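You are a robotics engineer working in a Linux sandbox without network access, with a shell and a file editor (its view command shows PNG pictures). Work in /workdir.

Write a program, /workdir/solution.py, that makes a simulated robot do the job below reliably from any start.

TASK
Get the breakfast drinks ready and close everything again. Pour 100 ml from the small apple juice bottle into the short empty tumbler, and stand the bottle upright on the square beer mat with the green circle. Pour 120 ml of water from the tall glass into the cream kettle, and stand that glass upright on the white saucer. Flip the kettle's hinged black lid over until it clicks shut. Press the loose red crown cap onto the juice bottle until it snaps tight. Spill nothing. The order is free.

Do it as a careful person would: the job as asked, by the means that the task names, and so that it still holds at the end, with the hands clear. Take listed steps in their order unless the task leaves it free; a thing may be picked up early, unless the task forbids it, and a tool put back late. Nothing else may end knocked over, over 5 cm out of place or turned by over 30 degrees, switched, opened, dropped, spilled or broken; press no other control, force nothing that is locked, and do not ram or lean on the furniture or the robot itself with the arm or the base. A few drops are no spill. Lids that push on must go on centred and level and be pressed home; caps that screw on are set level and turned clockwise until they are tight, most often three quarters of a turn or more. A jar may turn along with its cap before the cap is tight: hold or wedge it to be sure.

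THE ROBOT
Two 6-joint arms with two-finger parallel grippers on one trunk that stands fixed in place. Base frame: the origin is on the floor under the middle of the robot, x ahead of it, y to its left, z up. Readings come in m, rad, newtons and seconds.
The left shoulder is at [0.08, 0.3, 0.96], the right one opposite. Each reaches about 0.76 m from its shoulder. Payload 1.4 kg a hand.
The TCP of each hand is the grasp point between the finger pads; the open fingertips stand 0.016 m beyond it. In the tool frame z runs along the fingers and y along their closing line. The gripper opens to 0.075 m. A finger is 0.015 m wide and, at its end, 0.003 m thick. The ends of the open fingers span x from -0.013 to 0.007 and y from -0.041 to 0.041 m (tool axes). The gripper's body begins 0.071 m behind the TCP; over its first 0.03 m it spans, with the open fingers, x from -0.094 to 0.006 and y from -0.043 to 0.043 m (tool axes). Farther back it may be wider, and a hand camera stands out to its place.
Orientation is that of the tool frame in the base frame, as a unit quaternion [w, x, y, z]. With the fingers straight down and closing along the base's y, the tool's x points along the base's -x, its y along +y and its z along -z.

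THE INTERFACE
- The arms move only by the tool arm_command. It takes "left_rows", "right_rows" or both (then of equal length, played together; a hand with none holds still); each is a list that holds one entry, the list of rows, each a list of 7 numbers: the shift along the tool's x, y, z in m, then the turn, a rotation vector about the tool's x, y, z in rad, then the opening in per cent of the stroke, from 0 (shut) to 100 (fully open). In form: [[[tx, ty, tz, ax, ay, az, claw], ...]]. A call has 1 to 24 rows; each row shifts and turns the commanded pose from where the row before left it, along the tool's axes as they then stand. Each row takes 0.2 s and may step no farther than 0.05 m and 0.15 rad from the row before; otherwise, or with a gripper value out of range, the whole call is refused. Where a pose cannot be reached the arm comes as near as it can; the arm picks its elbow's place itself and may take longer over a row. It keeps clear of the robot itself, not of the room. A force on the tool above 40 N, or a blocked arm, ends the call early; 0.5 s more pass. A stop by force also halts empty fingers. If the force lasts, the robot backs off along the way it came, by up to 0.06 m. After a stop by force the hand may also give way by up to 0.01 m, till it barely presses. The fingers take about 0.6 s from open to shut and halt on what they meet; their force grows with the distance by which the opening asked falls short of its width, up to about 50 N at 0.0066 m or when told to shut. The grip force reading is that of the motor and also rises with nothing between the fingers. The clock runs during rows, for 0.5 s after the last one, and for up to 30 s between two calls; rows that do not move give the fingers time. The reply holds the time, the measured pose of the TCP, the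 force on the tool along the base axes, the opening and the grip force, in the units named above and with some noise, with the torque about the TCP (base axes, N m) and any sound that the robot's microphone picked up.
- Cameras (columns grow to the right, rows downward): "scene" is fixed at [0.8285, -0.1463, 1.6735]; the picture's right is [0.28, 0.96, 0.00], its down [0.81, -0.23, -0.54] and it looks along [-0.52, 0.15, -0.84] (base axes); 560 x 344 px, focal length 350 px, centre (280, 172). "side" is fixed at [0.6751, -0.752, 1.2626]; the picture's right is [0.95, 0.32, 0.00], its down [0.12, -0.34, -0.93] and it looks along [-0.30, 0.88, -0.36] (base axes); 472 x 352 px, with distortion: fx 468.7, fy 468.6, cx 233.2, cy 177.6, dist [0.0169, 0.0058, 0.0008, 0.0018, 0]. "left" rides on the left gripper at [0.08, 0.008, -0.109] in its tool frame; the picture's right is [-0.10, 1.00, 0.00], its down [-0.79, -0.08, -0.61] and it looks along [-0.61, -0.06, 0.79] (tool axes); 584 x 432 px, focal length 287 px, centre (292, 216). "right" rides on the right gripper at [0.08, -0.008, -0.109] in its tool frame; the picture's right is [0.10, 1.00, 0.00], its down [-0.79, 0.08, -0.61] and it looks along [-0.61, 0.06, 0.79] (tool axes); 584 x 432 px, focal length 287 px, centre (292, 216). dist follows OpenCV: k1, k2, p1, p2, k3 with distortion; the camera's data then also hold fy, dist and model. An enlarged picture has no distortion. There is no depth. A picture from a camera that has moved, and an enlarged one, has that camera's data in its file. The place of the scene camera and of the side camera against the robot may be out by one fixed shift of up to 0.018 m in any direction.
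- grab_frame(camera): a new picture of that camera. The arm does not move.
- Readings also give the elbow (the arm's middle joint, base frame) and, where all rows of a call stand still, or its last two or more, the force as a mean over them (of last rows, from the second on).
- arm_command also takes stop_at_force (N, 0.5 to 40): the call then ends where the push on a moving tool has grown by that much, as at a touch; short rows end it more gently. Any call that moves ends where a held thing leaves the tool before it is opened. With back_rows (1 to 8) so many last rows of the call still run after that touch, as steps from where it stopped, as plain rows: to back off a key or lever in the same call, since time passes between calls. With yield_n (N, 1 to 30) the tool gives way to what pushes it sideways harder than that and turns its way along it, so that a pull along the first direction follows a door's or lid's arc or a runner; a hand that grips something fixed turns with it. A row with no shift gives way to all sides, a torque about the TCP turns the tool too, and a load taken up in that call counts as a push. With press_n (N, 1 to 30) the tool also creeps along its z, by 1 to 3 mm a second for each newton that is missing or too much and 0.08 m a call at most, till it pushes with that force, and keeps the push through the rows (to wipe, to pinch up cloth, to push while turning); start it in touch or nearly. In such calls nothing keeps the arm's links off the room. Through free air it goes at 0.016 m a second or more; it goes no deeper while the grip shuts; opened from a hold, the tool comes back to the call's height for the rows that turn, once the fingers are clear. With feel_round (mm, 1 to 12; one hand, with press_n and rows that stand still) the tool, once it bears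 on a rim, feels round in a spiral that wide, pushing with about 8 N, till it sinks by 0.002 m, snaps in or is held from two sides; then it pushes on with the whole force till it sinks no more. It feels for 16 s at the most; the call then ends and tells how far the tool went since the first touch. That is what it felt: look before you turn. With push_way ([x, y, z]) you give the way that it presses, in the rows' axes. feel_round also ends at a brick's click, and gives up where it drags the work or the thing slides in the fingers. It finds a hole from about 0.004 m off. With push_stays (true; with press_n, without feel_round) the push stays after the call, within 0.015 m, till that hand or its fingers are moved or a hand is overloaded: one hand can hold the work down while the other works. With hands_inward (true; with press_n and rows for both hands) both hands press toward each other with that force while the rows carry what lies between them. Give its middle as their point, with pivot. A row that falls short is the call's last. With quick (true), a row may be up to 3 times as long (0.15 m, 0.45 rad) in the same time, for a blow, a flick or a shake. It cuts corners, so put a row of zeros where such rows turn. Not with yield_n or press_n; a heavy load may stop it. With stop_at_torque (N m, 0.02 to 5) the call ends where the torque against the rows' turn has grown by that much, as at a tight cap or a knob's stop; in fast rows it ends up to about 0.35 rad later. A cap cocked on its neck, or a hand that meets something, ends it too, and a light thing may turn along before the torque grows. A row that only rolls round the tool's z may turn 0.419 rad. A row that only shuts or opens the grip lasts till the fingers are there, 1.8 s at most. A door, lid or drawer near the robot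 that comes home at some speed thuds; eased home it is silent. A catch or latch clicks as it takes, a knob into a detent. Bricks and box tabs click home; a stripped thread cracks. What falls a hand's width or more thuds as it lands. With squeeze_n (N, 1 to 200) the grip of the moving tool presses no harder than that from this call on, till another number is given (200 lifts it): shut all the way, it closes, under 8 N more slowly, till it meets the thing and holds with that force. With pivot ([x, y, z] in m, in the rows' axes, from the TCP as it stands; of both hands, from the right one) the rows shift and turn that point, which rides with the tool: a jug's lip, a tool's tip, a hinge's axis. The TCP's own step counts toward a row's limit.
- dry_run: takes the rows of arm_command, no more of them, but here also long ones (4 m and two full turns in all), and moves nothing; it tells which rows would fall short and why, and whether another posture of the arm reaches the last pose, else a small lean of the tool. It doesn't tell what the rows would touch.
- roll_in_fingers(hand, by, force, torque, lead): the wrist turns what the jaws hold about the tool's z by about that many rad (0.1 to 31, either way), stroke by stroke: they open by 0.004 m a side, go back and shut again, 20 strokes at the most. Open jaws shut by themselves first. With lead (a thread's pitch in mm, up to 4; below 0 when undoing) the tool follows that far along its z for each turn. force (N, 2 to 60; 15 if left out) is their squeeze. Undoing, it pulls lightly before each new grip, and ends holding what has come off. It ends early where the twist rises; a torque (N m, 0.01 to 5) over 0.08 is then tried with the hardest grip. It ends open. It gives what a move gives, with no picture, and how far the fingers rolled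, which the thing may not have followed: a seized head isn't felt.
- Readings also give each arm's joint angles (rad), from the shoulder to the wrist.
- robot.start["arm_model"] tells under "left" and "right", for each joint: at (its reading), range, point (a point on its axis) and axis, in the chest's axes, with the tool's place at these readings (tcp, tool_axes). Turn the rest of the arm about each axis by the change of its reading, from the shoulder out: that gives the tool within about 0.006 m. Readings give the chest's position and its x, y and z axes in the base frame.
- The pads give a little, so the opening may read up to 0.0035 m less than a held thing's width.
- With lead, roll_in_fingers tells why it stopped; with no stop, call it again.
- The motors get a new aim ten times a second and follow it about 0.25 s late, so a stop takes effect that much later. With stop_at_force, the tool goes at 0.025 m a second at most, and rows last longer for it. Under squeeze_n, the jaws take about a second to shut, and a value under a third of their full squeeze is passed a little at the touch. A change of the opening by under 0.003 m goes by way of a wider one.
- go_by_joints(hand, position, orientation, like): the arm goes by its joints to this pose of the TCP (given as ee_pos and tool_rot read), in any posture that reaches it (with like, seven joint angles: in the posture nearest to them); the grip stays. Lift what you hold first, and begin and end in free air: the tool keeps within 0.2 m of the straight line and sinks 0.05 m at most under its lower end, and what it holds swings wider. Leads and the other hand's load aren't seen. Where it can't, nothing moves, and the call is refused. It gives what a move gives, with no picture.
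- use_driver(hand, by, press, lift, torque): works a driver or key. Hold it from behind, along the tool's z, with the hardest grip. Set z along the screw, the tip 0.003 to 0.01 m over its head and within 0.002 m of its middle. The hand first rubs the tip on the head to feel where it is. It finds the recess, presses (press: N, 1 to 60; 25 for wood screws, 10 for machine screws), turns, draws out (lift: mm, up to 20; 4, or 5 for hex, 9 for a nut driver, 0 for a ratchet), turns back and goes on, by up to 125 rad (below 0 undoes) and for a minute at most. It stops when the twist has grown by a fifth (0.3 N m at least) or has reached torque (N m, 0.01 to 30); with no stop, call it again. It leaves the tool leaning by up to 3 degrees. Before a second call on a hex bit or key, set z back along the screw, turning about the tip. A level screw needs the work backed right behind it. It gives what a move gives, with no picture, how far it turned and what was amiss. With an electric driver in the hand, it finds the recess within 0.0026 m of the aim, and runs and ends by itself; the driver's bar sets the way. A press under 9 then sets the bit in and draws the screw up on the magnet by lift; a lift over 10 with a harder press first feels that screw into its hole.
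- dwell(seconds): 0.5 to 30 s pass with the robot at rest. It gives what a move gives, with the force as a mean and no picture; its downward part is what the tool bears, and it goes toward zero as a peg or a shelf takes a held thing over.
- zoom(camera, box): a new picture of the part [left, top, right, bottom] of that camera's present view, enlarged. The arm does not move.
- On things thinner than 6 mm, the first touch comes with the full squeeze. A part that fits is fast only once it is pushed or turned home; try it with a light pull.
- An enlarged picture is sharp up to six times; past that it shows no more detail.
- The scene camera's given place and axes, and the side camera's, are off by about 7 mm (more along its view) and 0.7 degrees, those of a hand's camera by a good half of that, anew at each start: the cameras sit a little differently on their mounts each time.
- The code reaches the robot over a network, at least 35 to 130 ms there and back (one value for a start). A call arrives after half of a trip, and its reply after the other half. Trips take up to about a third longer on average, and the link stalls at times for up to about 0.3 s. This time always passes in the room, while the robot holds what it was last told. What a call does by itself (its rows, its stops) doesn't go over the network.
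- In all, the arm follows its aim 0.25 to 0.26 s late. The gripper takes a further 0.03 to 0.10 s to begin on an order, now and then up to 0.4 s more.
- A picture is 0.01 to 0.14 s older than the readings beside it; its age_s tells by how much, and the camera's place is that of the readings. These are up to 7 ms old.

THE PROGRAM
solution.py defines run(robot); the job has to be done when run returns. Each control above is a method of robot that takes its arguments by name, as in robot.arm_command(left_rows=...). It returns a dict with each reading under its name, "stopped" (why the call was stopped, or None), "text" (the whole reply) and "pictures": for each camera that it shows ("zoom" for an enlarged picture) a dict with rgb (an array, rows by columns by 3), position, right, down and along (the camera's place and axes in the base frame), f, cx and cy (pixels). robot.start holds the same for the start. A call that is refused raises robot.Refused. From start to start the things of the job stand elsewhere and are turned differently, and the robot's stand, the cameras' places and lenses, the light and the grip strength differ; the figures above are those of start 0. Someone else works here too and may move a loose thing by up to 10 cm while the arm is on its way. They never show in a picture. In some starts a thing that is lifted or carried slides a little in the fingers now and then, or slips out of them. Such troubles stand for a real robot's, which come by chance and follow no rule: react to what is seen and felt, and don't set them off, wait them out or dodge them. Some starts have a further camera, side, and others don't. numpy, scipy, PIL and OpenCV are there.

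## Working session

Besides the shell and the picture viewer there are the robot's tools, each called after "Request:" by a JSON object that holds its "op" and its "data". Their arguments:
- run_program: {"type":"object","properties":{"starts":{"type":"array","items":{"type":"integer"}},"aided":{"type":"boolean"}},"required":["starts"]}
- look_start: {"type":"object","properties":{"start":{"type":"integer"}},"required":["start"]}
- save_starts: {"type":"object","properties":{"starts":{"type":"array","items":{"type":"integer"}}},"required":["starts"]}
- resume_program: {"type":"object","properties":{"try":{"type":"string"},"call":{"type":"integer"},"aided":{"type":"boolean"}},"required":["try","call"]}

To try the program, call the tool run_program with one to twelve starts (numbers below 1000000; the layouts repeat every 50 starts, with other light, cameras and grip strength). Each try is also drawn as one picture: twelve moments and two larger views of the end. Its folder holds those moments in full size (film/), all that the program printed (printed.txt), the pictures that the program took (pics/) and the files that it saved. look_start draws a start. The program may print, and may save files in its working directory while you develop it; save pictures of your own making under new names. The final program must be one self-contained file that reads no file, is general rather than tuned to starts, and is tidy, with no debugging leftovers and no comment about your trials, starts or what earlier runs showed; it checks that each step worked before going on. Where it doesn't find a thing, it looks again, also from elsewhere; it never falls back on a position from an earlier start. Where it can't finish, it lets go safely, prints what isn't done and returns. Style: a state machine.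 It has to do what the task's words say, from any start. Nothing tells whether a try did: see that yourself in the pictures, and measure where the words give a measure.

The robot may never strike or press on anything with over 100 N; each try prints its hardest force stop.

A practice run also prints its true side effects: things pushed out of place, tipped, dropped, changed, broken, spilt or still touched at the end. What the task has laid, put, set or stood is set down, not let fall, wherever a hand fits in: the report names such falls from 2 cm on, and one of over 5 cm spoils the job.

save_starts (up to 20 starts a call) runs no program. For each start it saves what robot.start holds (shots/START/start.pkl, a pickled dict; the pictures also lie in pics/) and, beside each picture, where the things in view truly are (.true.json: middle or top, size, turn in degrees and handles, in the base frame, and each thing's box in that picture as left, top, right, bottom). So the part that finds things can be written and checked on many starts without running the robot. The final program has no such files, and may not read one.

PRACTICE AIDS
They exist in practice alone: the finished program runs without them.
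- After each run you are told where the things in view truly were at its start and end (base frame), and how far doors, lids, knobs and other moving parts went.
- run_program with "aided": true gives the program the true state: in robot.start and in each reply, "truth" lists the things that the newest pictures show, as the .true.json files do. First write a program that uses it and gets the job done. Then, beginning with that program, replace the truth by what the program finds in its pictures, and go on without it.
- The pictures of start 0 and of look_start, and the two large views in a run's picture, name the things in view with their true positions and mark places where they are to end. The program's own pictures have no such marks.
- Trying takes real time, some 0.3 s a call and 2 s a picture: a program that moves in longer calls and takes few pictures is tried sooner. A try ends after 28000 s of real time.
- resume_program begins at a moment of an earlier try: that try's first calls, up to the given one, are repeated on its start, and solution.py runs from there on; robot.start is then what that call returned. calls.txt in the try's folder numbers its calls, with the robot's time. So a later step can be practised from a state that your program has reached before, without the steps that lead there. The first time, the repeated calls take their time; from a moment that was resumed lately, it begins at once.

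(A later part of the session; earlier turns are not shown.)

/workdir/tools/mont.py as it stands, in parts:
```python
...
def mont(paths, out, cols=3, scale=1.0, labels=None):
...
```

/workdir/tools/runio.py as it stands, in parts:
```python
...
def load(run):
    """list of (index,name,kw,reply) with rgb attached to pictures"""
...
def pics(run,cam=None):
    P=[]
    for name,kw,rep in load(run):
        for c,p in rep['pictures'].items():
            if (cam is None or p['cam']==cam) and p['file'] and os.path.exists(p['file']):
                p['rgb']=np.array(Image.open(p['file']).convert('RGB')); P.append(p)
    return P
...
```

```bash
cd /workdir; ls runs/007_start7 runs/007_start7/pics runs/007_start7/film; cat runs/007_start7/out.txt | grep -v settle | cut -c1-190; cat tools/runio.py tools/mont.py
```

```text
runs/007_start7:
calls.txt
film
film.png
log.pkl
out.txt
pics
printed.txt
solution.py

runs/007_start7/film:
00_0s.png
01_13s.png
02_24s.png
03_46s.png
04_68s.png
05_81s.png
06_101s.png
07_116s.png
08_138s.png
09_167s.png
10_187s.png
11_219s.png

runs/007_start7/pics:
000_left.json
000_left.png
000_right.json
000_right.png
000_scene.json
000_scene.png
000_side.json
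000_side.png
004_scene.json
004_scene.png
005_zoom.json
005_zoom.png
009_left.json
009_left.png
015_left.json
015_left.png
018_left.json
018_left.png
020_left.json
020_left.png
027_left.json
027_left.png
040_left.json
040_left.png
043_zoom.json
043_zoom.png
045_zoom.json
045_zoom.png
047_zoom.json
047_zoom.png
050_zoom.json
050_zoom.png
052_zoom.json
052_zoom.png
054_zoom.json
054_zoom.png
057_zoom.json
057_zoom.png
059_zoom.json
059_zoom.png
061_zoom.json
061_zoom.png
064_zoom.json
064_zoom.png
066_zoom.json
066_zoom.png
068_zoom.json
068_zoom.png
071_zoom.json
071_zoom.png
073_zoom.json
073_zoom.png
074_left.json
074_left.png
078_zoom.json
078_zoom.png
079_left.json
079_left.png
086_left.json
086_left.png
102_zoom.json
102_zoom.png
103_zoom.json
103_zoom.png
104_zoom.json
104_zoom.png
108_right.json
108_right.png
111_right.json
111_right.png
115_right.json
115_right.png
117_right.json
117_right.png
124_right.json
124_right.png
137_right.json
137_right.png
139_zoom.json
139_zoom.png
143_zoom.json
143_zoom.png
146_zoom.json
146_zoom.png
150_zoom.json
150_zoom.png
153_zoom.json
153_zoom.png
157_zoom.json
157_zoom.png
160_zoom.json
160_zoom.png
163_right.json
163_right.png
166_zoom.json
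166_zoom.png
167_right.json
167_right.png
172_right.json
172_right.png
186_zoom.json
186_zoom.png
187_zoom.json
187_zoom.png
[3] bottle left 0.020270342655000523 [np.float64(0.019688820604941905), np.float64(0.021059007055434953), np.float64(0.027041464905328112)]
[15] before true [0.581, 0.233, 0.841] 0 model [0.58  0.233 0.841] w 0.0752 0.1 [-2.7, 0.2, 2.4]
[16] gripped true [0.581, 0.233, 0.841] 0 model [0.581 0.234 0.84 ] w 0.0554 54.9 [-3.5, 0.1, 1.3]
[18] lifted true [0.568, 0.235, 0.843] 5 model [0.569 0.235 0.845] w 0.0554 54.8 [4.2, -0.5, -7.7]
[22] lifted true [0.582, 0.232, 0.88] 1 model [0.582 0.233 0.882] w 0.0554 54.4 [-0.6, -0.2, -5.0]
[23] pour 0.027041464905328112 [-85.5307  77.164 ] 0.06324626175304468 0.005282085876237527
[28] ready true [0.762, 0.352, 0.99] 0 model [0.762 0.352 0.996] w 0.0554 54.8 [7.7, 0.1, -5.1]
[33] tilted true [0.769, 0.272, 0.89] 69 model [0.771 0.263 0.887] w 0.0554 54.8 [-9.1, 2.7, -1.5]
[35] tilt 71.5 read 70.6 true [0.77, 0.273, 0.89] 70 model [0.771 0.264 0.887] w 0.0554 55.0 [-17.1, 3.8, -1.3]
[39] tilt 74.0 read 73.3 true [0.77, 0.275, 0.893] 73 model [0.772 0.265 0.89 ] w 0.0553 55.4 [-9.6, 1.6, -2.3]
[43] tilt 76.5 read 75.9 true [0.77, 0.275, 0.896] 76 model [0.772 0.266 0.892] w 0.0553 55.1 [-6.2, 1.2, -3.1]
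[47] tilt 79.0 read 78.1 true [0.771, 0.276, 0.899] 78 model [0.773 0.267 0.895] w 0.0553 54.5 [-3.6, 0.9, -2.2]
[51] tilt 81.5 read 81.1 true [0.771, 0.277, 0.902] 81 model [0.773 0.268 0.897] w 0.0553 54.7 [-16.7, 3.4, -1.0]
[55] tilt 84.0 read 83.5 true [0.771, 0.278, 0.907] 83 model [0.773 0.268 0.901] w 0.0553 54.0 [-8.6, 2.1, -2.9]
[59] tilt 86.5 read 86.0 true [0.773, 0.277, 0.915] 86 model [0.775 0.267 0.909] w 0.0553 54.3 [-4.1, 0.4, -2.5]
[65] back true [0.766, 0.349, 0.975] 1 model [0.766 0.35  0.98 ] w 0.0553 54.4 [1.3, -0.6, -4.2]
[72] over true [0.382, 0.209, 0.882] 2 model [0.382 0.214 0.885] w 0.0553 54.4 [-2.5, -0.1, -2.2]
[74] down 0.02 [-2.6 -0.2 -3.4] true [0.385, 0.209, 0.867] 2 model [0.385 0.214 0.868] w 0.0553 54.4 [-0.5, 0.7, 0.5]
[75] down 0.012 [-2.5 -0.3 -3.5] true [0.385, 0.209, 0.859] 2 model [0.384 0.214 0.86 ] w 0.0553 54.0 [-0.9, 0.5, 1.0]
[76] down 0.008 [-2.3 -0.5 -3.3] true [0.385, 0.209, 0.855] 2 model [0.384 0.214 0.856] w 0.0553 54.0 [0.1, -0.2, -0.8]
[77] down 0.004 [-2.6 -0.2 -3.4] true [0.385, 0.209, 0.851] 2 model [0.384 0.214 0.852] w 0.0553 53.9 [0.7, 1.2, 2.3]
[78] down 0 [-2.2 -0.7 -4.3] true [0.385, 0.209, 0.848] 2 model [0.384 0.215 0.849] w 0.0553 54.3 [-0.4, 0.6, 2.9]
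[79] down -0.004 [-2.4  0.  -4.8] true [0.385, 0.208, 0.844] 3 model [0.384 0.214 0.846] w 0.0553 54.6 [-0.8, -0.1, 1.5]
[80] down -0.008 [-3.3  1.2 -8.9] true [0.386, 0.208, 0.845] 4 model [0.385 0.213 0.846] w 0.0553 54.5 [-1.9, 1.2, 5.6]
[81] down -0.012 [ -3.8   2.3 -12.6] true [0.387, 0.206, 0.845] 4 model [0.385 0.212 0.845] w 0.0548 54.5 [-2.2, 1.6, 5.7]
[83] open true [0.386, 0.21, 0.843] 0 model [0.383 0.213 0.845] w 0.0751 0.1 [-1.0, -0.2, -2.8]
[84] away true [0.386, 0.21, 0.843] 0 model [0.341 0.277 0.93 ] w 0.0751 0.1 [-0.1, -5.0, -1.8]
[87] glass right 0.018015559025521717 [np.float64(0.03435769292749568), np.float64(0.030642424846226913), np.float64(0.015787174431469472)]
[97] before true [0.515, 0.091, 0.821] 0 model [0.515 0.093 0.821] w 0.0751 0.1 [1.7, 2.3, -0.7]
[98] gripped true [0.514, 0.092, 0.821] 1 model [0.515 0.093 0.821] w 0.0603 54.4 [-1.1, -0.3, 1.1]
[100] lifted true [0.504, 0.083, 0.823] 4 model [0.505 0.084 0.825] w 0.0602 53.4 [4.2, 2.9, -6.3]
[104] lifted true [0.517, 0.092, 0.859] 2 model [0.518 0.092 0.863] w 0.0602 53.3 [3.9, 4.8, -7.1]
[105] pour 0.015787174431469472 [104.2875 -67.0751] 0.1502499075573479 0.011153870780677639
[110] ready true [0.663, -0.292, 1.175] 2 model [ 0.663 -0.291  1.175] w 0.0595 52.8 [6.4, 0.7, -1.9]
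[115] tilted true [0.647, -0.229, 1.098] 54 model [ 0.648 -0.233  1.098] w 0.0595 52.8 [-6.8, -1.2, -7.7]
[117] tilt 57.5 read 56.7 true [0.648, -0.234, 1.102] 57 model [ 0.649 -0.235  1.102] w 0.0595 52.4 [1.9, -0.2, -2.4]
[120] tilt 61.0 read 60.2 true [0.65, -0.234, 1.104] 61 model [ 0.65  -0.236  1.104] w 0.0595 52.8 [1.9, 0.5, -1.7]
[123] tilt 64.5 read 63.9 true [0.65, -0.235, 1.108] 64 model [ 0.651 -0.237  1.108] w 0.0595 52.8 [0.5, -0.6, -3.2]
[126] tilt 68.0 read 67.1 true [0.651, -0.234, 1.109] 68 model [ 0.652 -0.236  1.109] w 0.0598 52.5 [-1.1, -1.0, -3.2]
[129] tilt 71.5 read 71.1 true [0.653, -0.234, 1.116] 71 model [ 0.653 -0.236  1.116] w 0.0598 52.0 [6.7, 1.8, 0.4]
[132] tilt 75.0 read 74.6 true [0.654, -0.233, 1.121] 75 model [ 0.654 -0.236  1.121] w 0.0598 51.8 [0.8, -0.4, -1.2]
[135] tilt 78.5 read 78.4 true [0.655, -0.233, 1.127] 79 model [ 0.655 -0.235  1.127] w 0.0598 52.2 [0.5, -0.2, -3.1]
[140] back true [0.678, -0.291, 1.197] 6 model [ 0.678 -0.292  1.196] w 0.0599 52.2 [8.4, -0.1, 2.1]
[145] over true [0.367, -0.145, 0.869] 4 model [ 0.367 -0.146  0.866] w 0.0598 51.6 [-1.6, -0.1, -0.1]
[147] down 0.02 [-0.1  0.7 -1.3] true [0.367, -0.145, 0.849] 4 model [ 0.366 -0.146  0.846] w 0.0598 51.4 [0.0, -0.3, 0.1]
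[148] down 0.012 [-0.7  0.1 -2.5] true [0.368, -0.144, 0.843] 4 model [ 0.367 -0.145  0.839] w 0.0598 51.1 [0.4, -1.3, 0.3]
[149] down 0.008 [-0.1  0.8 -1.8] true [0.367, -0.145, 0.838] 4 model [ 0.366 -0.146  0.835] w 0.0598 51.4 [1.1, -0.7, -0.6]
[150] down 0.004 [-0.1  0.5 -1.9] true [0.367, -0.144, 0.834] 4 model [ 0.366 -0.145  0.831] w 0.0598 50.9 [-0.3, -0.7, -0.2]
[151] down 0 [-0.3  0.6 -1.9] true [0.367, -0.144, 0.83] 4 model [ 0.367 -0.145  0.827] w 0.0598 50.9 [-0.1, 0.1, 3.1]
[152] down -0.004 [-0.9 -0.2 -5. ] true [0.368, -0.144, 0.829] 5 model [ 0.368 -0.145  0.826] w 0.0598 51.8 [-1.4, -0.2, 3.0]
[153] down -0.008 [-0.9 -1.  -9.1] true [0.369, -0.143, 0.83] 6 model [ 0.368 -0.144  0.826] w 0.0598 51.5 [-1.4, -0.6, 2.6]
[154] down -0.012 [ -0.4  -1.8 -13. ] true [0.368, -0.141, 0.83] 6 model [ 0.368 -0.143  0.826] w 0.0598 51.8 [-2.6, 0.0, 5.2]
[156] open true [0.372, -0.142, 0.828] 0 model [ 0.37  -0.143  0.83 ] w 0.0748 0.1 [0.9, 0.4, -3.8]
[157] away true [0.372, -0.142, 0.828] 0 model [ 0.348 -0.192  0.92 ] w 0.0748 0.0 [0.1, 2.5, -2.7]
import pickle,glob,json,os,re,sys
import numpy as np, cv2
from PIL import Image
sys.path.insert(0,'/workdir/src')
def load(run):
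    """list of (index,name,kw,reply) with rgb attached to pictures"""
    d=run if os.path.isdir(run) else '/workdir/runs/'+run
    L=[];fh=open(d+'/log.pkl','rb')
    while True:
        try: e=pickle.load(fh)
        except Exception: break
        L+=e if isinstance(e,list) else [e]
    files=sorted(f for f in glob.glob(d+'/pics/*.png') if re.match(r'\d+_(left|right|scene|side|zoom)\.png',os.path.basename(f)))
    files.sort(key=lambda f:int(os.path.basename(f).split('_')[0]))
    out=[];state={}
    first=[f for f in files if os.path.basename(f).startswith('000_')]; rest=[f for f in files if f not in first]
    k=0
    for i,(name,kw,rep,dt) in enumerate(L):
        state.update({a:b for a,b in rep.items() if a not in('pictures','truth')})
        for c,p in rep['pictures'].items():
            if name=='start': f=d+'/pics/000_%s.png'%c
            else:
                f=rest[k] if k<len(rest) else None; k+=1
            p['file']=f; p['cam']=kw.get('camera',c); p['state']=dict(state); p['truth']=rep.get('truth'); p['i']=i; p['zoom']=(c=='zoom')
        out.append((name,kw,rep))
    return out
def pics(run,cam=None):
    P=[]
    for name,kw,rep in load(run):
        for c,p in rep['pictures'].items():
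            if (cam is None or p['cam']==cam) and p['file'] and os.path.exists(p['file']):
                p['rgb']=np.array(Image.open(p['file']).convert('RGB')); P.append(p)
    return P
def axes(p):
    M=np.array([p['right'],p['down'],p['along']]); U,_,V=np.linalg.svd(M); return U@V
def proj(p,X):
    c=(np.asarray(X)-p['position'])@axes(p).T
    return np.stack([p['cx']+p['f']*c[...,0]/c[...,2],p['cy']+p['f']*c[...,1]/c[...,2]],-1)
import sys
from PIL import Image, ImageDraw
def mont(paths, out, cols=3, scale=1.0, labels=None):
    ims=[Image.open(p).convert('RGB') if isinstance(p,str) else Image.fromarray(p) for p in paths]
    ims=[i.resize((int(i.width*scale),int(i.height*scale)),Image.LANCZOS) for i in ims]
    w=max(i.width for i in ims);h=max(i.height for i in ims)
    rows=(len(ims)+cols-1)//cols
    M=Image.new('RGB',(w*cols,h*rows))
    for k,i in enumerate(ims):
        M.paste(i,((k%cols)*w,(k//cols)*h))
        t=labels[k] if labels else (paths[k][-30:] if isinstance(paths[k],str) else str(k))
        d=ImageDraw.Draw(M); d.rectangle([(k%cols)*w,(k//cols)*h,(k%cols)*w+6*len(str(t))+4,(k//cols)*h+12],fill=(0,0,0)); d.text(((k%cols)*w+2,(k//cols)*h),str(t),fill=(255,255,0))
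    M.save(out)
if __name__=='__main__':
    mont(sys.argv[4:],sys.argv[1],int(sys.argv[2]),float(sys.argv[3]))
```

```bash
cd /workdir; R=runs/007_start7/pics; python3 tools/mont.py view/a.png 4 0.7 $R/043_zoom.png $R/047_zoom.png $R/050_zoom.png $R/052_zoom.png $R/057_zoom.png $R/059_zoom.png $R/064_zoom.png $R/066_zoom.png $R/068_zoom.png $R/071_zoom.png $R/073_zoom.png $R/103_zoom.png; cat runs/007_start7/printed.txt | tail -30
```

```text
(no output)
```

View /workdir/view/a.png

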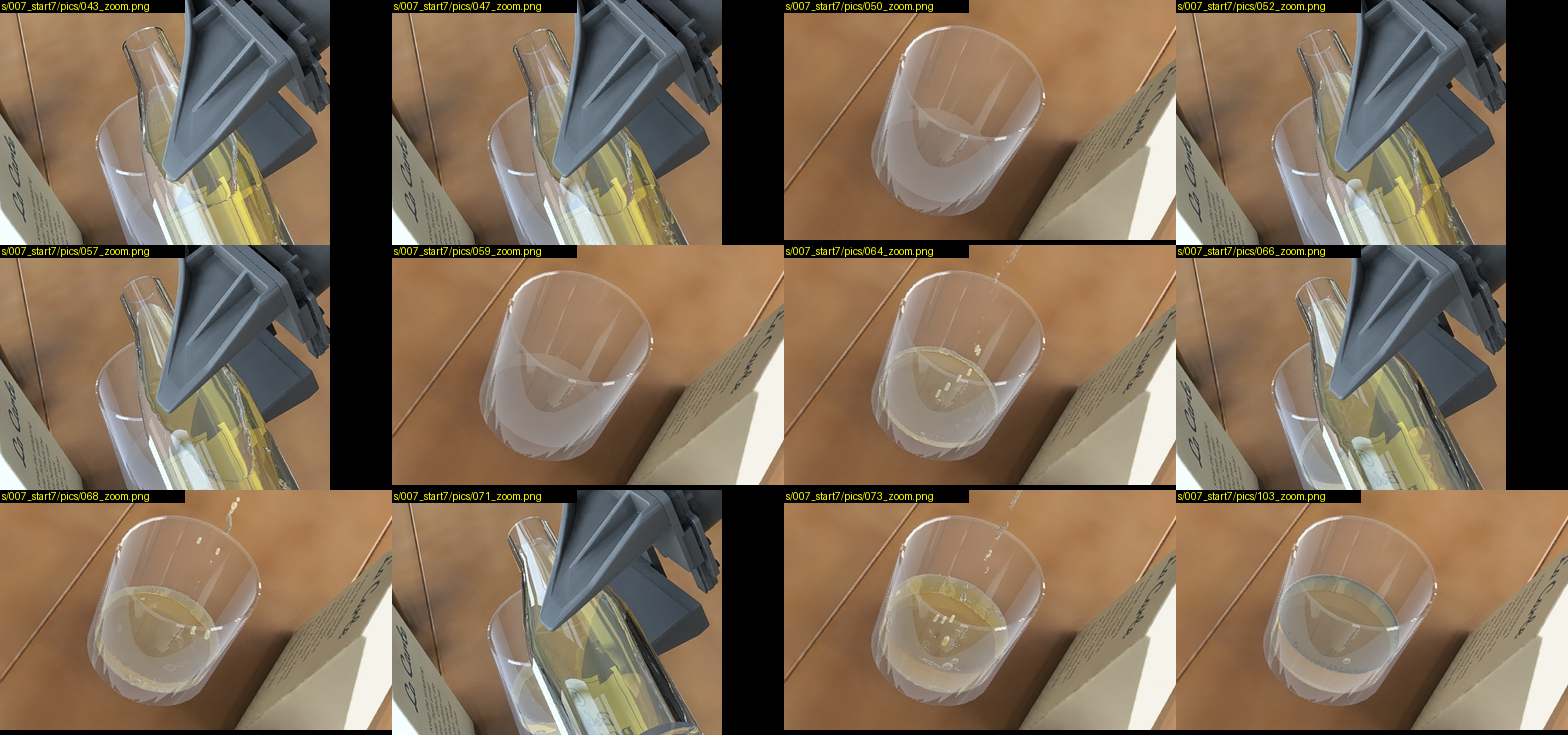

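```bash
cd /workdir; R=runs/007_start7/pics; python3 tools/mont.py view/a.png 4 0.8 $R/139_zoom.png $R/146_zoom.png $R/150_zoom.png $R/153_zoom.png $R/157_zoom.png $R/160_zoom.png $R/186_zoom.png $R/187_zoom.png
```

```text
(no output)
```

View /workdir/view/a.png

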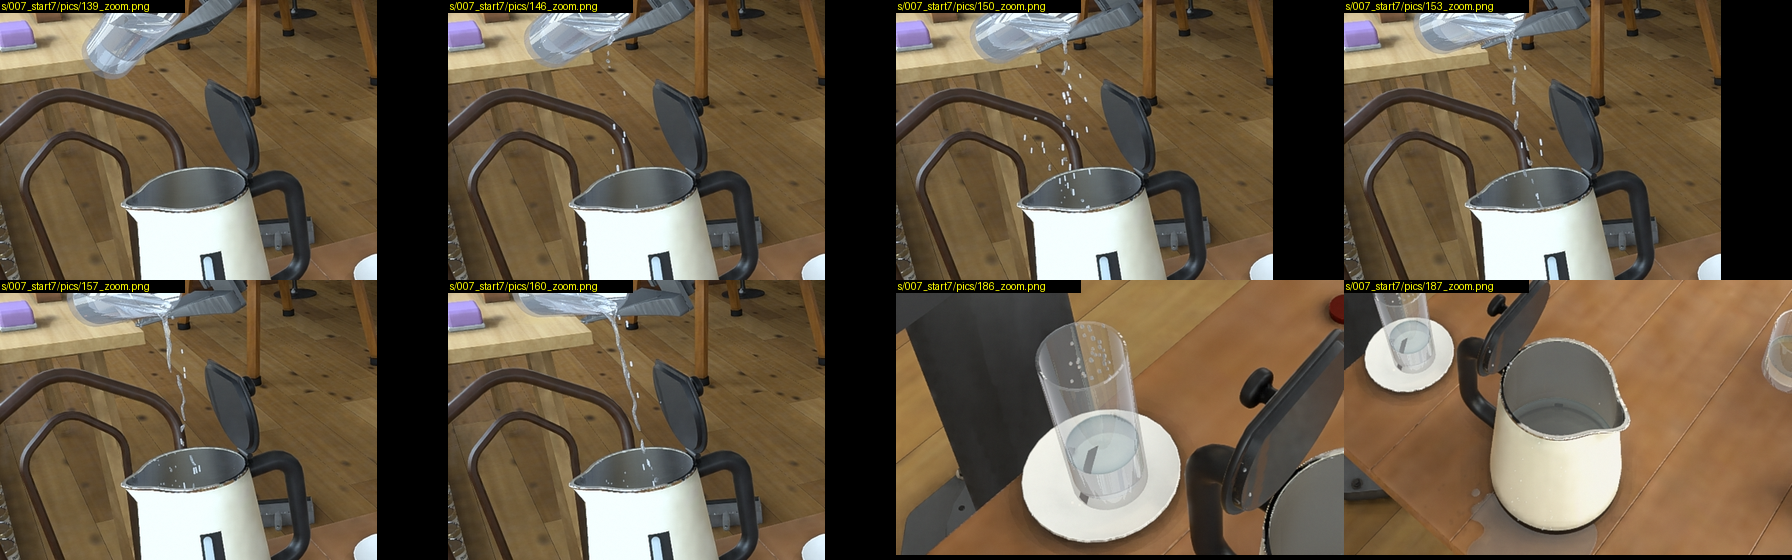

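View /workdir/runs/007_start7/film.png

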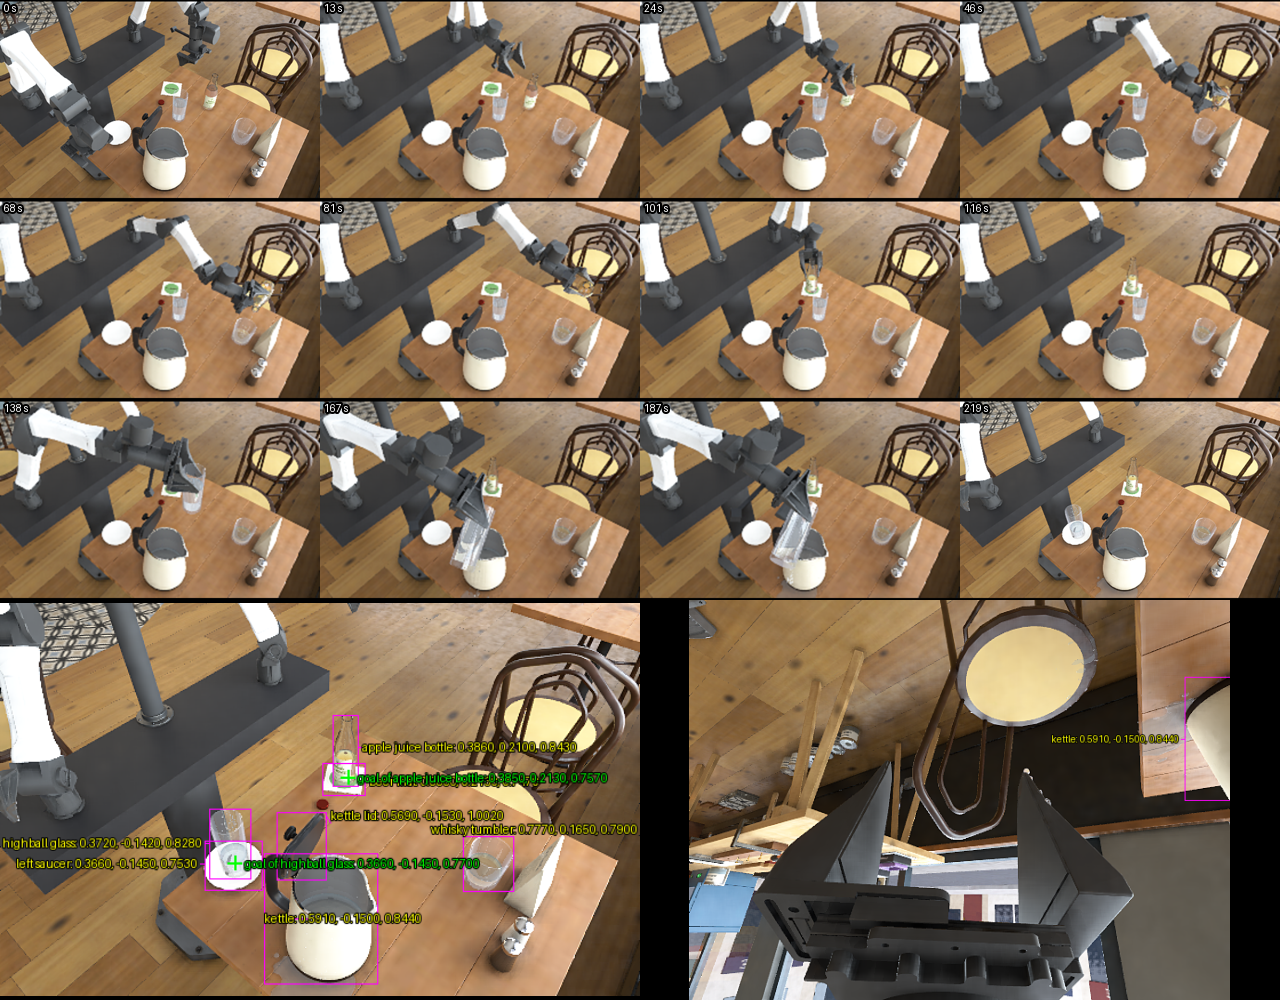

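```bash
cd /workdir; python3 - <<'E'
import sys; sys.path.insert(0,'tools')
from runio import *
from mont import mont
ims=[];lab=[]
for r in ('007_start7','007_start8','007_start10'):
    P=[p for p in pics(r,'side') if p['zoom']][7:]
    for p in P[2:]:
        ims.append(p['rgb'][:, 90:400]); lab.append(r[4:]+' %d'%p['i'])
mont(ims,'view/a.png',5,1.0,lab)
E
for s in 8 10; do grep -v settle runs/007_start$s/out.txt | grep -E "pour|tilt " | cut -c1-130; done
```

```text
[23] pour 0.028254682333809577 [-105.9781   81.8147] 0.06889216037917673 0.005931045800314312
[35] tilt 71.5 read 70.1 true [0.65, 0.349, 0.863] 70 model [0.649 0.37  0.877] w 0.0534 55.9 [-0.5, 0.5, -0.6]
[39] tilt 74.0 read 72.7 true [0.65, 0.35, 0.865] 72 model [0.649 0.371 0.88 ] w 0.0534 55.2 [0.0, 0.5, -0.4]
[43] tilt 76.5 read 75.4 true [0.65, 0.351, 0.867] 75 model [0.649 0.373 0.883] w 0.0534 56.1 [0.0, -0.1, -0.6]
[47] tilt 79.0 read 77.8 true [0.651, 0.349, 0.869] 77 model [0.65  0.372 0.886] w 0.0534 56.2 [-0.1, -0.1, 0.4]
[51] tilt 81.5 read 83.0 true [0.658, 0.351, 0.888] 83 model [0.655 0.373 0.911] w 0.0534 55.8 [2.6, 1.3, -4.4]
[55] tilt 84.0 read 83.1 true [0.653, 0.352, 0.874] 83 model [0.651 0.374 0.894] w 0.0534 55.4 [0.8, 0.1, -0.6]
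[59] tilt 86.5 read 88.7 true [0.663, 0.352, 0.903] 88 model [0.659 0.373 0.928] w 0.0534 56.6 [3.2, 1.2, -6.9]
[102] pour 0.027996828778200387 [116.5545 -79.986 ] 0.051943458013527455 0.017821711324936575
[111] tilt 57.5 read 57.0 true [0.633, -0.202, 0.998] 57 model [ 0.635 -0.201  1.   ] w 0.0587 56.0 [-4.0, -1.5, -3.4]
[114] tilt 61.0 read 60.7 true [0.636, -0.201, 1.004] 60 model [ 0.639 -0.2    1.006] w 0.0587 55.9 [-0.3, -0.9, -2.4]
[117] tilt 64.5 read 64.2 true [0.637, -0.202, 1.009] 64 model [ 0.639 -0.201  1.01 ] w 0.0587 56.1 [0.0, -0.1, -2.5]
[120] tilt 68.0 read 68.1 true [0.639, -0.203, 1.015] 68 model [ 0.641 -0.201  1.015] w 0.0586 56.4 [2.1, -0.4, -1.5]
[123] tilt 71.5 read 71.9 true [0.639, -0.201, 1.02] 71 model [ 0.642 -0.2    1.02 ] w 0.0586 56.0 [-0.3, -0.8, -1.8]
[126] tilt 75.0 read 75.7 true [0.64, -0.202, 1.027] 75 model [ 0.642 -0.2    1.027] w 0.0586 55.9 [0.9, -1.3, -0.5]
[129] tilt 78.5 read 79.5 true [0.641, -0.202, 1.035] 79 model [ 0.643 -0.199  1.035] w 0.0586 56.1 [-0.3, 0.1, -1.0]
[23] pour 0.02600532187519682 [-27.5651  78.6864] 0.06560022255176005 0.005840827640315115
[35] tilt 71.5 read 70.4 true [0.463, 0.276, 0.876] 66 model [0.456 0.28  0.89 ] w 0.0519 52.2 [-0.2, -0.7, -5.7]
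[39] tilt 74.0 read 72.7 true [0.462, 0.279, 0.886] 69 model [0.456 0.282 0.899] w 0.0519 52.5 [-5.4, -5.6, -4.9]
[43] tilt 76.5 read 75.3 true [0.461, 0.28, 0.889] 71 model [0.455 0.283 0.903] w 0.0519 52.3 [2.0, 2.6, -5.6]
[47] tilt 79.0 read 77.8 true [0.461, 0.282, 0.902] 74 model [0.455 0.285 0.916] w 0.0519 52.5 [-1.2, 0.3, -3.3]
[51] tilt 81.5 read 80.1 true [0.461, 0.282, 0.905] 76 model [0.454 0.284 0.919] w 0.0519 52.4 [3.3, 3.3, -4.9]
[55] tilt 84.0 read 82.7 true [0.461, 0.282, 0.91] 79 model [0.455 0.285 0.924] w 0.0519 51.8 [5.9, 5.2, -4.7]
[59] tilt 86.5 read 85.2 true [0.461, 0.283, 0.915] 81 model [0.455 0.285 0.93 ] w 0.0519 52.4 [-1.0, -1.1, -2.5]
[104] pour 0.027861537667075862 [ 47.1913 -84.0408] 0.05693428141414818 0.01239982936225909
[115] tilt 57.5 read 56.8 true [0.503, -0.177, 1.006] 61 model [ 0.512 -0.172  1.004] w 0.0586 53.9 [-4.3, 2.5, -3.7]
[118] tilt 61.0 read 60.1 true [0.503, -0.178, 1.01] 64 model [ 0.512 -0.173  1.007] w 0.0586 53.4 [-5.2, 2.7, -2.3]
[121] tilt 64.5 read 63.9 true [0.503, -0.179, 1.015] 68 model [ 0.512 -0.174  1.012] w 0.0586 53.7 [3.1, -2.6, -2.7]
[124] tilt 68.0 read 67.2 true [0.504, -0.18, 1.019] 71 model [ 0.513 -0.174  1.015] w 0.0586 54.1 [-2.5, 1.5, -3.6]
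[127] tilt 71.5 read 70.9 true [0.505, -0.18, 1.026] 75 model [ 0.514 -0.175  1.022] w 0.0584 54.0 [-3.0, 1.3, -2.6]
[130] tilt 75.0 read 74.4 true [0.505, -0.18, 1.031] 78 model [ 0.514 -0.176  1.027] w 0.0584 54.1 [-2.4, 1.2, -2.4]
[133] tilt 78.5 read 78.0 true [0.505, -0.181, 1.04] 82 model [ 0.515 -0.177  1.035] w 0.0584 54.0 [-4.5, 2.5, -1.8]
```

View /workdir/view/a.png

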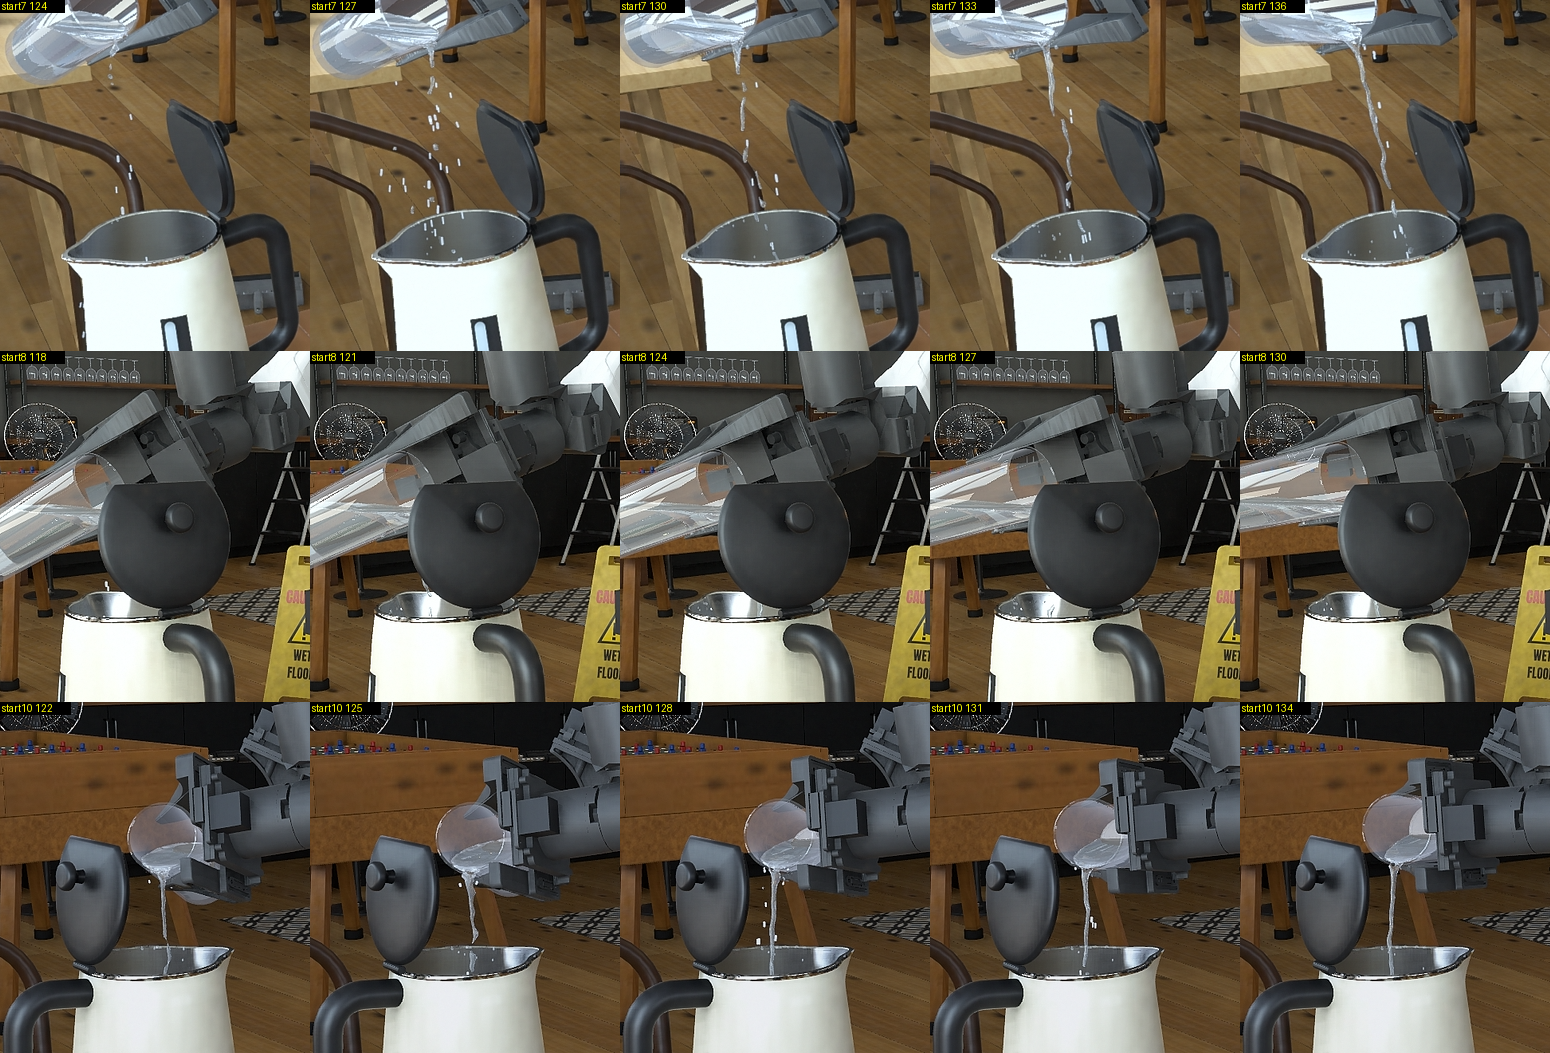

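```bash
cd /workdir; python3 - <<'E'
import sys; sys.path.insert(0,'tools')
from runio import *
from mont import mont
ims=[];lab=[]
for r in ('007_start8','007_start10'):
    P=[p for p in pics(r,'scene') if p['zoom']]
    for p in [P[6],P[7],P[10],P[-1]]:
        ims.append(p['rgb']); lab.append(r[4:]+' %d'%p['i'])
    P=[p for p in pics(r,'side') if p['zoom']][:7]
    for p in P[3:]:
        ims.append(p['rgb']); lab.append(r[4:]+' %d'%p['i'])
mont(ims,'view/a.png',4,0.8,lab)
E
for s in 8 10; do grep -v settle runs/007_start$s/out.txt | head -12 | cut -c1-150; done
```

```text
[3] bottle left 0.024325499771875453 [np.float64(0.025077238558812307), np.float64(0.023965428898885376), np.float64(0.028254682333809577)]
[15] before true [0.677, 0.132, 0.842] 2 model [0.672 0.133 0.841] w 0.0751 0.0 [-4.5, 1.1, 2.4]
[16] gripped true [0.678, 0.133, 0.843] 5 model [0.672 0.132 0.841] w 0.0534 56.3 [-5.2, 0.6, 2.2]
[18] lifted true [0.67, 0.136, 0.844] 9 model [0.664 0.135 0.844] w 0.0534 55.8 [-0.2, 0.5, -3.2]
[21]    REPLY arm_command stopped in row 1 (left hand): the arm was blocked; the commanded pose is now the measured one ['stops so far: 1', 'stopped i
[22]    REPLY arm_command stopped in row 6 (left hand): the arm was blocked; the commanded pose is now the measured one ['stops so far: 2', 'stopped i
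[22] lifted true [0.688, 0.134, 0.891] 3 model [0.683 0.131 0.893] w 0.0534 55.3 [0.3, -0.1, -0.6]
[23] pour 0.028254682333809577 [-105.9781   81.8147] 0.06889216037917673 0.005931045800314312
[24]    REPLY arm_command None ['stops so far: 2']
[25]    REPLY arm_command None ['stops so far: 2']
[26]    REPLY arm_command None ['stops so far: 2']
[27]    REPLY arm_command None ['stops so far: 2']
[3] bottle right 0.02495232077595614 [np.float64(0.02490661370064013), np.float64(0.024874836620269625), np.float64(0.02600532187519682)]
[15] before true [0.501, 0.098, 0.841] 0 model [0.501 0.098 0.841] w 0.0749 0.1 [-4.7, -5.3, 2.2]
[16] gripped true [0.501, 0.098, 0.842] 3 model [0.499 0.102 0.843] w 0.0522 53.2 [-2.0, -2.1, 2.3]
[18] lifted true [0.493, 0.09, 0.843] 6 model [0.492 0.095 0.845] w 0.0519 52.0 [2.2, 1.8, -6.3]
[22] lifted true [0.502, 0.096, 0.877] 4 model [0.502 0.099 0.881] w 0.0519 52.5 [0.5, 2.0, -6.3]
[23] pour 0.02600532187519682 [-27.5651  78.6864] 0.06560022255176005 0.005840827640315115
[26]    REPLY arm_command stopped in row 1 (right hand): the arm was blocked; the commanded pose is now the measured one ['stops so far: 1', 'stopped 
[27]    REPLY arm_command stopped in row 6 (right hand): the arm was blocked; the commanded pose is now the measured one ['stops so far: 2', 'stopped 
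[28]    REPLY arm_command None ['stops so far: 2']
[28] ready true [0.383, 0.327, 1.04] 9 model [0.38 0.33 1.05] w 0.0519 52.2 [9.0, 16.7, -1.9]
[29]    REPLY arm_command None ['stops so far: 2']
[30]    REPLY arm_command None ['stops so far: 2']
```

View /workdir/view/a.png

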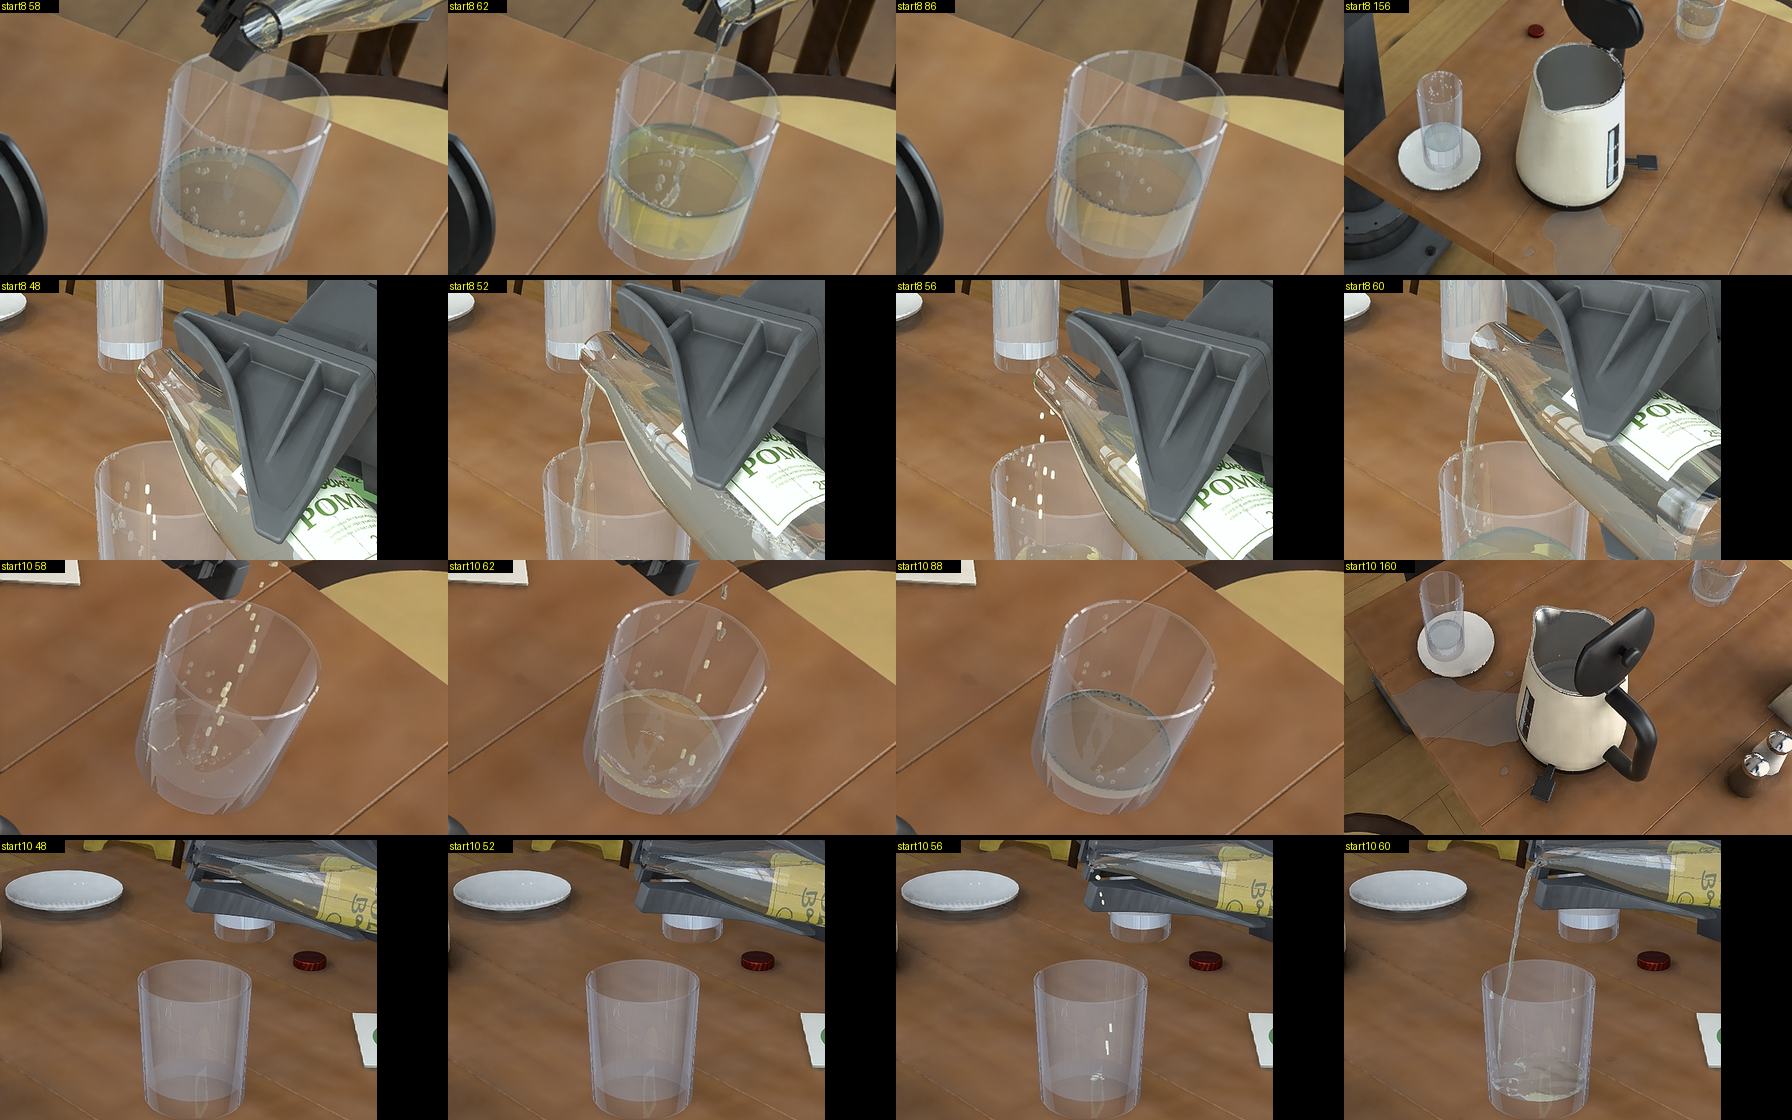

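```bash
cd /workdir; for s in 8 10; do sed -n 8,34p runs/007_start$s/out.txt | grep -v "None \['stops" | cut -c1-420; done; python3 - <<'E'
import sys; sys.path.insert(0,'tools')
from runio import *
np.set_printoptions(precision=4,suppress=True,linewidth=200)
L=load('007_start8')
for i in range(16,24):
    n,kw,r=L[i]
    if n=='arm_command':
        rows=np.array(kw['left_rows'][0]); print(i,len(rows),rows[:,:6].sum(0),r['time'],r['left_ee_pos'],r['left_contact_force'],r['left_joint angles'])
print(L[21][2]['text'])
E
```

```text
[13]     settle [ 1.8  1.1 -3. ] [-0.1  0.1 -0. ]
[14]     settle [0.7 0.3 0.1] [-0.1  0.1 -0. ]
[15] before true [0.677, 0.132, 0.842] 2 model [0.672 0.133 0.841] w 0.0751 0.0 [-4.5, 1.1, 2.4]
[16] gripped true [0.678, 0.133, 0.843] 5 model [0.672 0.132 0.841] w 0.0534 56.3 [-5.2, 0.6, 2.2]
[18] lifted true [0.67, 0.136, 0.844] 9 model [0.664 0.135 0.844] w 0.0534 55.8 [-0.2, 0.5, -3.2]
[18]     settle [ 9.8 -2.  37.8] [-1.1 -4.5  0.1]
[19]     settle [ 9.7 -2.4 31.5] [-1.1 -4.3  0.2]
[20]     settle [ 7.4 -1.3 18.1] [-0.9 -3.3  0.1]
[21]    REPLY arm_command stopped in row 1 (left hand): the arm was blocked; the commanded pose is now the measured one ['stops so far: 1', 'stopped in row 1 (left hand): the arm was blocked; the commanded pose is now the measured one']
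[21]     settle [14.3 -3.5 33.8] [-1.7 -6.3  0.2]
[22]    REPLY arm_command stopped in row 6 (left hand): the arm was blocked; the commanded pose is now the measured one ['stops so far: 2', 'stopped in row 6 (left hand): the arm was blocked; the commanded pose is now the measured one']
[22] lifted true [0.688, 0.134, 0.891] 3 model [0.683 0.131 0.893] w 0.0534 55.3 [0.3, -0.1, -0.6]
[23] pour 0.028254682333809577 [-105.9781   81.8147] 0.06889216037917673 0.005931045800314312
[24]     settle [-23.4   1.3 -77.8] [ 7.2 13.6 -2.6]
[25]     settle [ -3.8   2.  -16.1] [ 1.3  2.9 -0.2]
[26]     settle [-2.  -0.3 -4.9] [ 0.   0.9 -0. ]
[27]     settle [-1.  -0.1 -2.6] [-0.1  0.4  0.2]
[28] ready true [0.687, 0.453, 1.005] 2 model [0.681 0.453 1.005] w 0.0534 56.0 [-6.2, -2.2, -4.4]
[29]     settle [-7.4  5.7  8. ] [-0.1 -2.   1.4]
[30]     settle [-0.7  2.8 11.4] [-0.1 -1.4  0.7]
[13]     settle [ 0.6  2.  -0.8] [-0.5  0.4 -0.3]
[14]     settle [ 0.4 -0.2  0. ] [ 0.   0.2 -0. ]
[15] before true [0.501, 0.098, 0.841] 0 model [0.501 0.098 0.841] w 0.0749 0.1 [-4.7, -5.3, 2.2]
[16] gripped true [0.501, 0.098, 0.842] 3 model [0.499 0.102 0.843] w 0.0522 53.2 [-2.0, -2.1, 2.3]
[18] lifted true [0.493, 0.09, 0.843] 6 model [0.492 0.095 0.845] w 0.0519 52.0 [2.2, 1.8, -6.3]
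[18]     settle [10.4  4.2 35.9] [ 2.8 -3.9  0.1]
[19]     settle [ 9.3  7.1 28.1] [ 3.4 -3.8 -0.2]
[20]     settle [ 3.4  3.5 14.1] [ 1.9 -1.5  0.1]
[21]     settle [0.2 0.5 5.7] [ 0.9 -0.4  0.1]
[22] lifted true [0.502, 0.096, 0.877] 4 model [0.502 0.099 0.881] w 0.0519 52.5 [0.5, 2.0, -6.3]
[23] pour 0.02600532187519682 [-27.5651  78.6864] 0.06560022255176005 0.005840827640315115
[24]     settle [-14.7  -4.6 -13.5] [-0.3  3.5  0.1]
[25]     settle [-2.9  2.4 25.3] [3.2 0.  0.2]
[26]    REPLY arm_command stopped in row 1 (right hand): the arm was blocked; the commanded pose is now the measured one ['stops so far: 1', 'stopped in row 1 (right hand): the arm was blocked; the commanded pose is now the measured one']
[26]     settle [ 3.2  8.7 36.4] [ 5.6 -2.6  0. ]
[27]    REPLY arm_command stopped in row 6 (right hand): the arm was blocked; the commanded pose is now the measured one ['stops so far: 2', 'stopped in row 6 (right hand): the arm was blocked; the commanded pose is now the measured one']
[27]     settle [ -2.4  -6.5 -14.3] [-2.7  1.6  0.1]
[28] ready true [0.383, 0.327, 1.04] 9 model [0.38 0.33 1.05] w 0.0519 52.2 [9.0, 16.7, -1.9]
[29]     settle [ -6.4 -22.7 -78.1] [-10.1   4.6   0.5]
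[30]     settle [ -2.3  -7.6 -11.8] [-2.7  0.5  0.2]
[31]     settle [-0.8 -0.7  5. ] [-0.2 -0.2  0. ]
[32]     settle [-0.9  1.8  4.8] [ 0.1 -0.5  0.1]
16 4 [ 0.  0. -0.  0.  0.  0.] 24.4 [0.6769, 0.1303, 0.8259] [-5.2, 0.6, 2.2] [0.269, 0.955, 0.0, 1.536, -0.55, 1.573, 0.003]
18 6 [-0.037   0.0001 -0.0151  0.      0.      0.    ] 26.3 [0.6677, 0.1338, 0.8284] [-0.2, 0.5, -3.2] [0.267, 0.913, 0.0, 1.531, -0.428, 1.573, 0.003]
19 1 [-0.031   0.0005 -0.0041 -0.0024 -0.0645  0.0005] 27.1 [0.6678, 0.1342, 0.8347] [4.6, -1.7, -8.5] [0.267, 0.899, 0.0, 1.532, -0.415, 1.573, 0.002]
20 1 [-0.0264  0.0002 -0.0004 -0.0033 -0.0624 -0.0011] 27.9 [0.6701, 0.1331, 0.8481] [1.6, -0.5, -8.8] [0.267, 0.876, 0.0, 1.531, -0.41, 1.574, 0.002]
21 1 [-0.0155  0.0005  0.0021 -0.0007 -0.0472 -0.0003] 29.1 [0.6632, 0.1353, 0.8324] [0.5, -0.4, -1.9] [0.267, 0.89, 0.0, 1.525, -0.361, 1.573, 0.002]
22 6 [-0.1286  0.0046  0.0051 -0.0166 -0.3581 -0.0019] 31.4 [0.688, 0.1294, 0.8781] [0.3, -0.1, -0.6] [0.267, 0.874, 0.0, 1.494, -0.476, 1.578, 0.002]
time: 29.1
left_ee_pos: [0.6632, 0.1353, 0.8324]
left_tool_rot: [0.514, 0.113, 0.848, -0.069]
left_contact_force: [0.5, -0.4, -1.9]
left_wrist_torque: [0.01, -0.13, 0.03]
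left_width: 0.0534
left_finger_force: 55.8
left_joint angles: [0.267, 0.89, 0.0, 1.525, -0.361, 1.573, 0.002]
left_elbow: [0.2769, 0.2391, 1.1257]
right_ee_pos: [0.2009, -0.4491, 1.0482]
right_tool_rot: [0.213, 0.334, 0.915, -0.081]
right_contact_force: [0.4, 0.0, 0.6]
right_wrist_torque: [-0.03, -0.03, -0.01]
right_width: 0.0751
right_finger_force: 0.0
right_joint angles: [-0.831, -0.466, 0.0, 1.923, 1.225, 1.52, -0.119]
right_elbow: [-0.0076, -0.2263, 1.1944]
left joints allow a turn about the tool's z of: [2.094, -2.094]
chest position: [0.0002, 0.0001, 0.96]
chest axes: [[1.0, 0.0, -0.0001], [0.0, 1.0, 0.0], [0.0001, 0.0, 1.0]]
stops so far: 1
stopped in row 1 (left hand): the arm was blocked; the commanded pose is now the measured one
```

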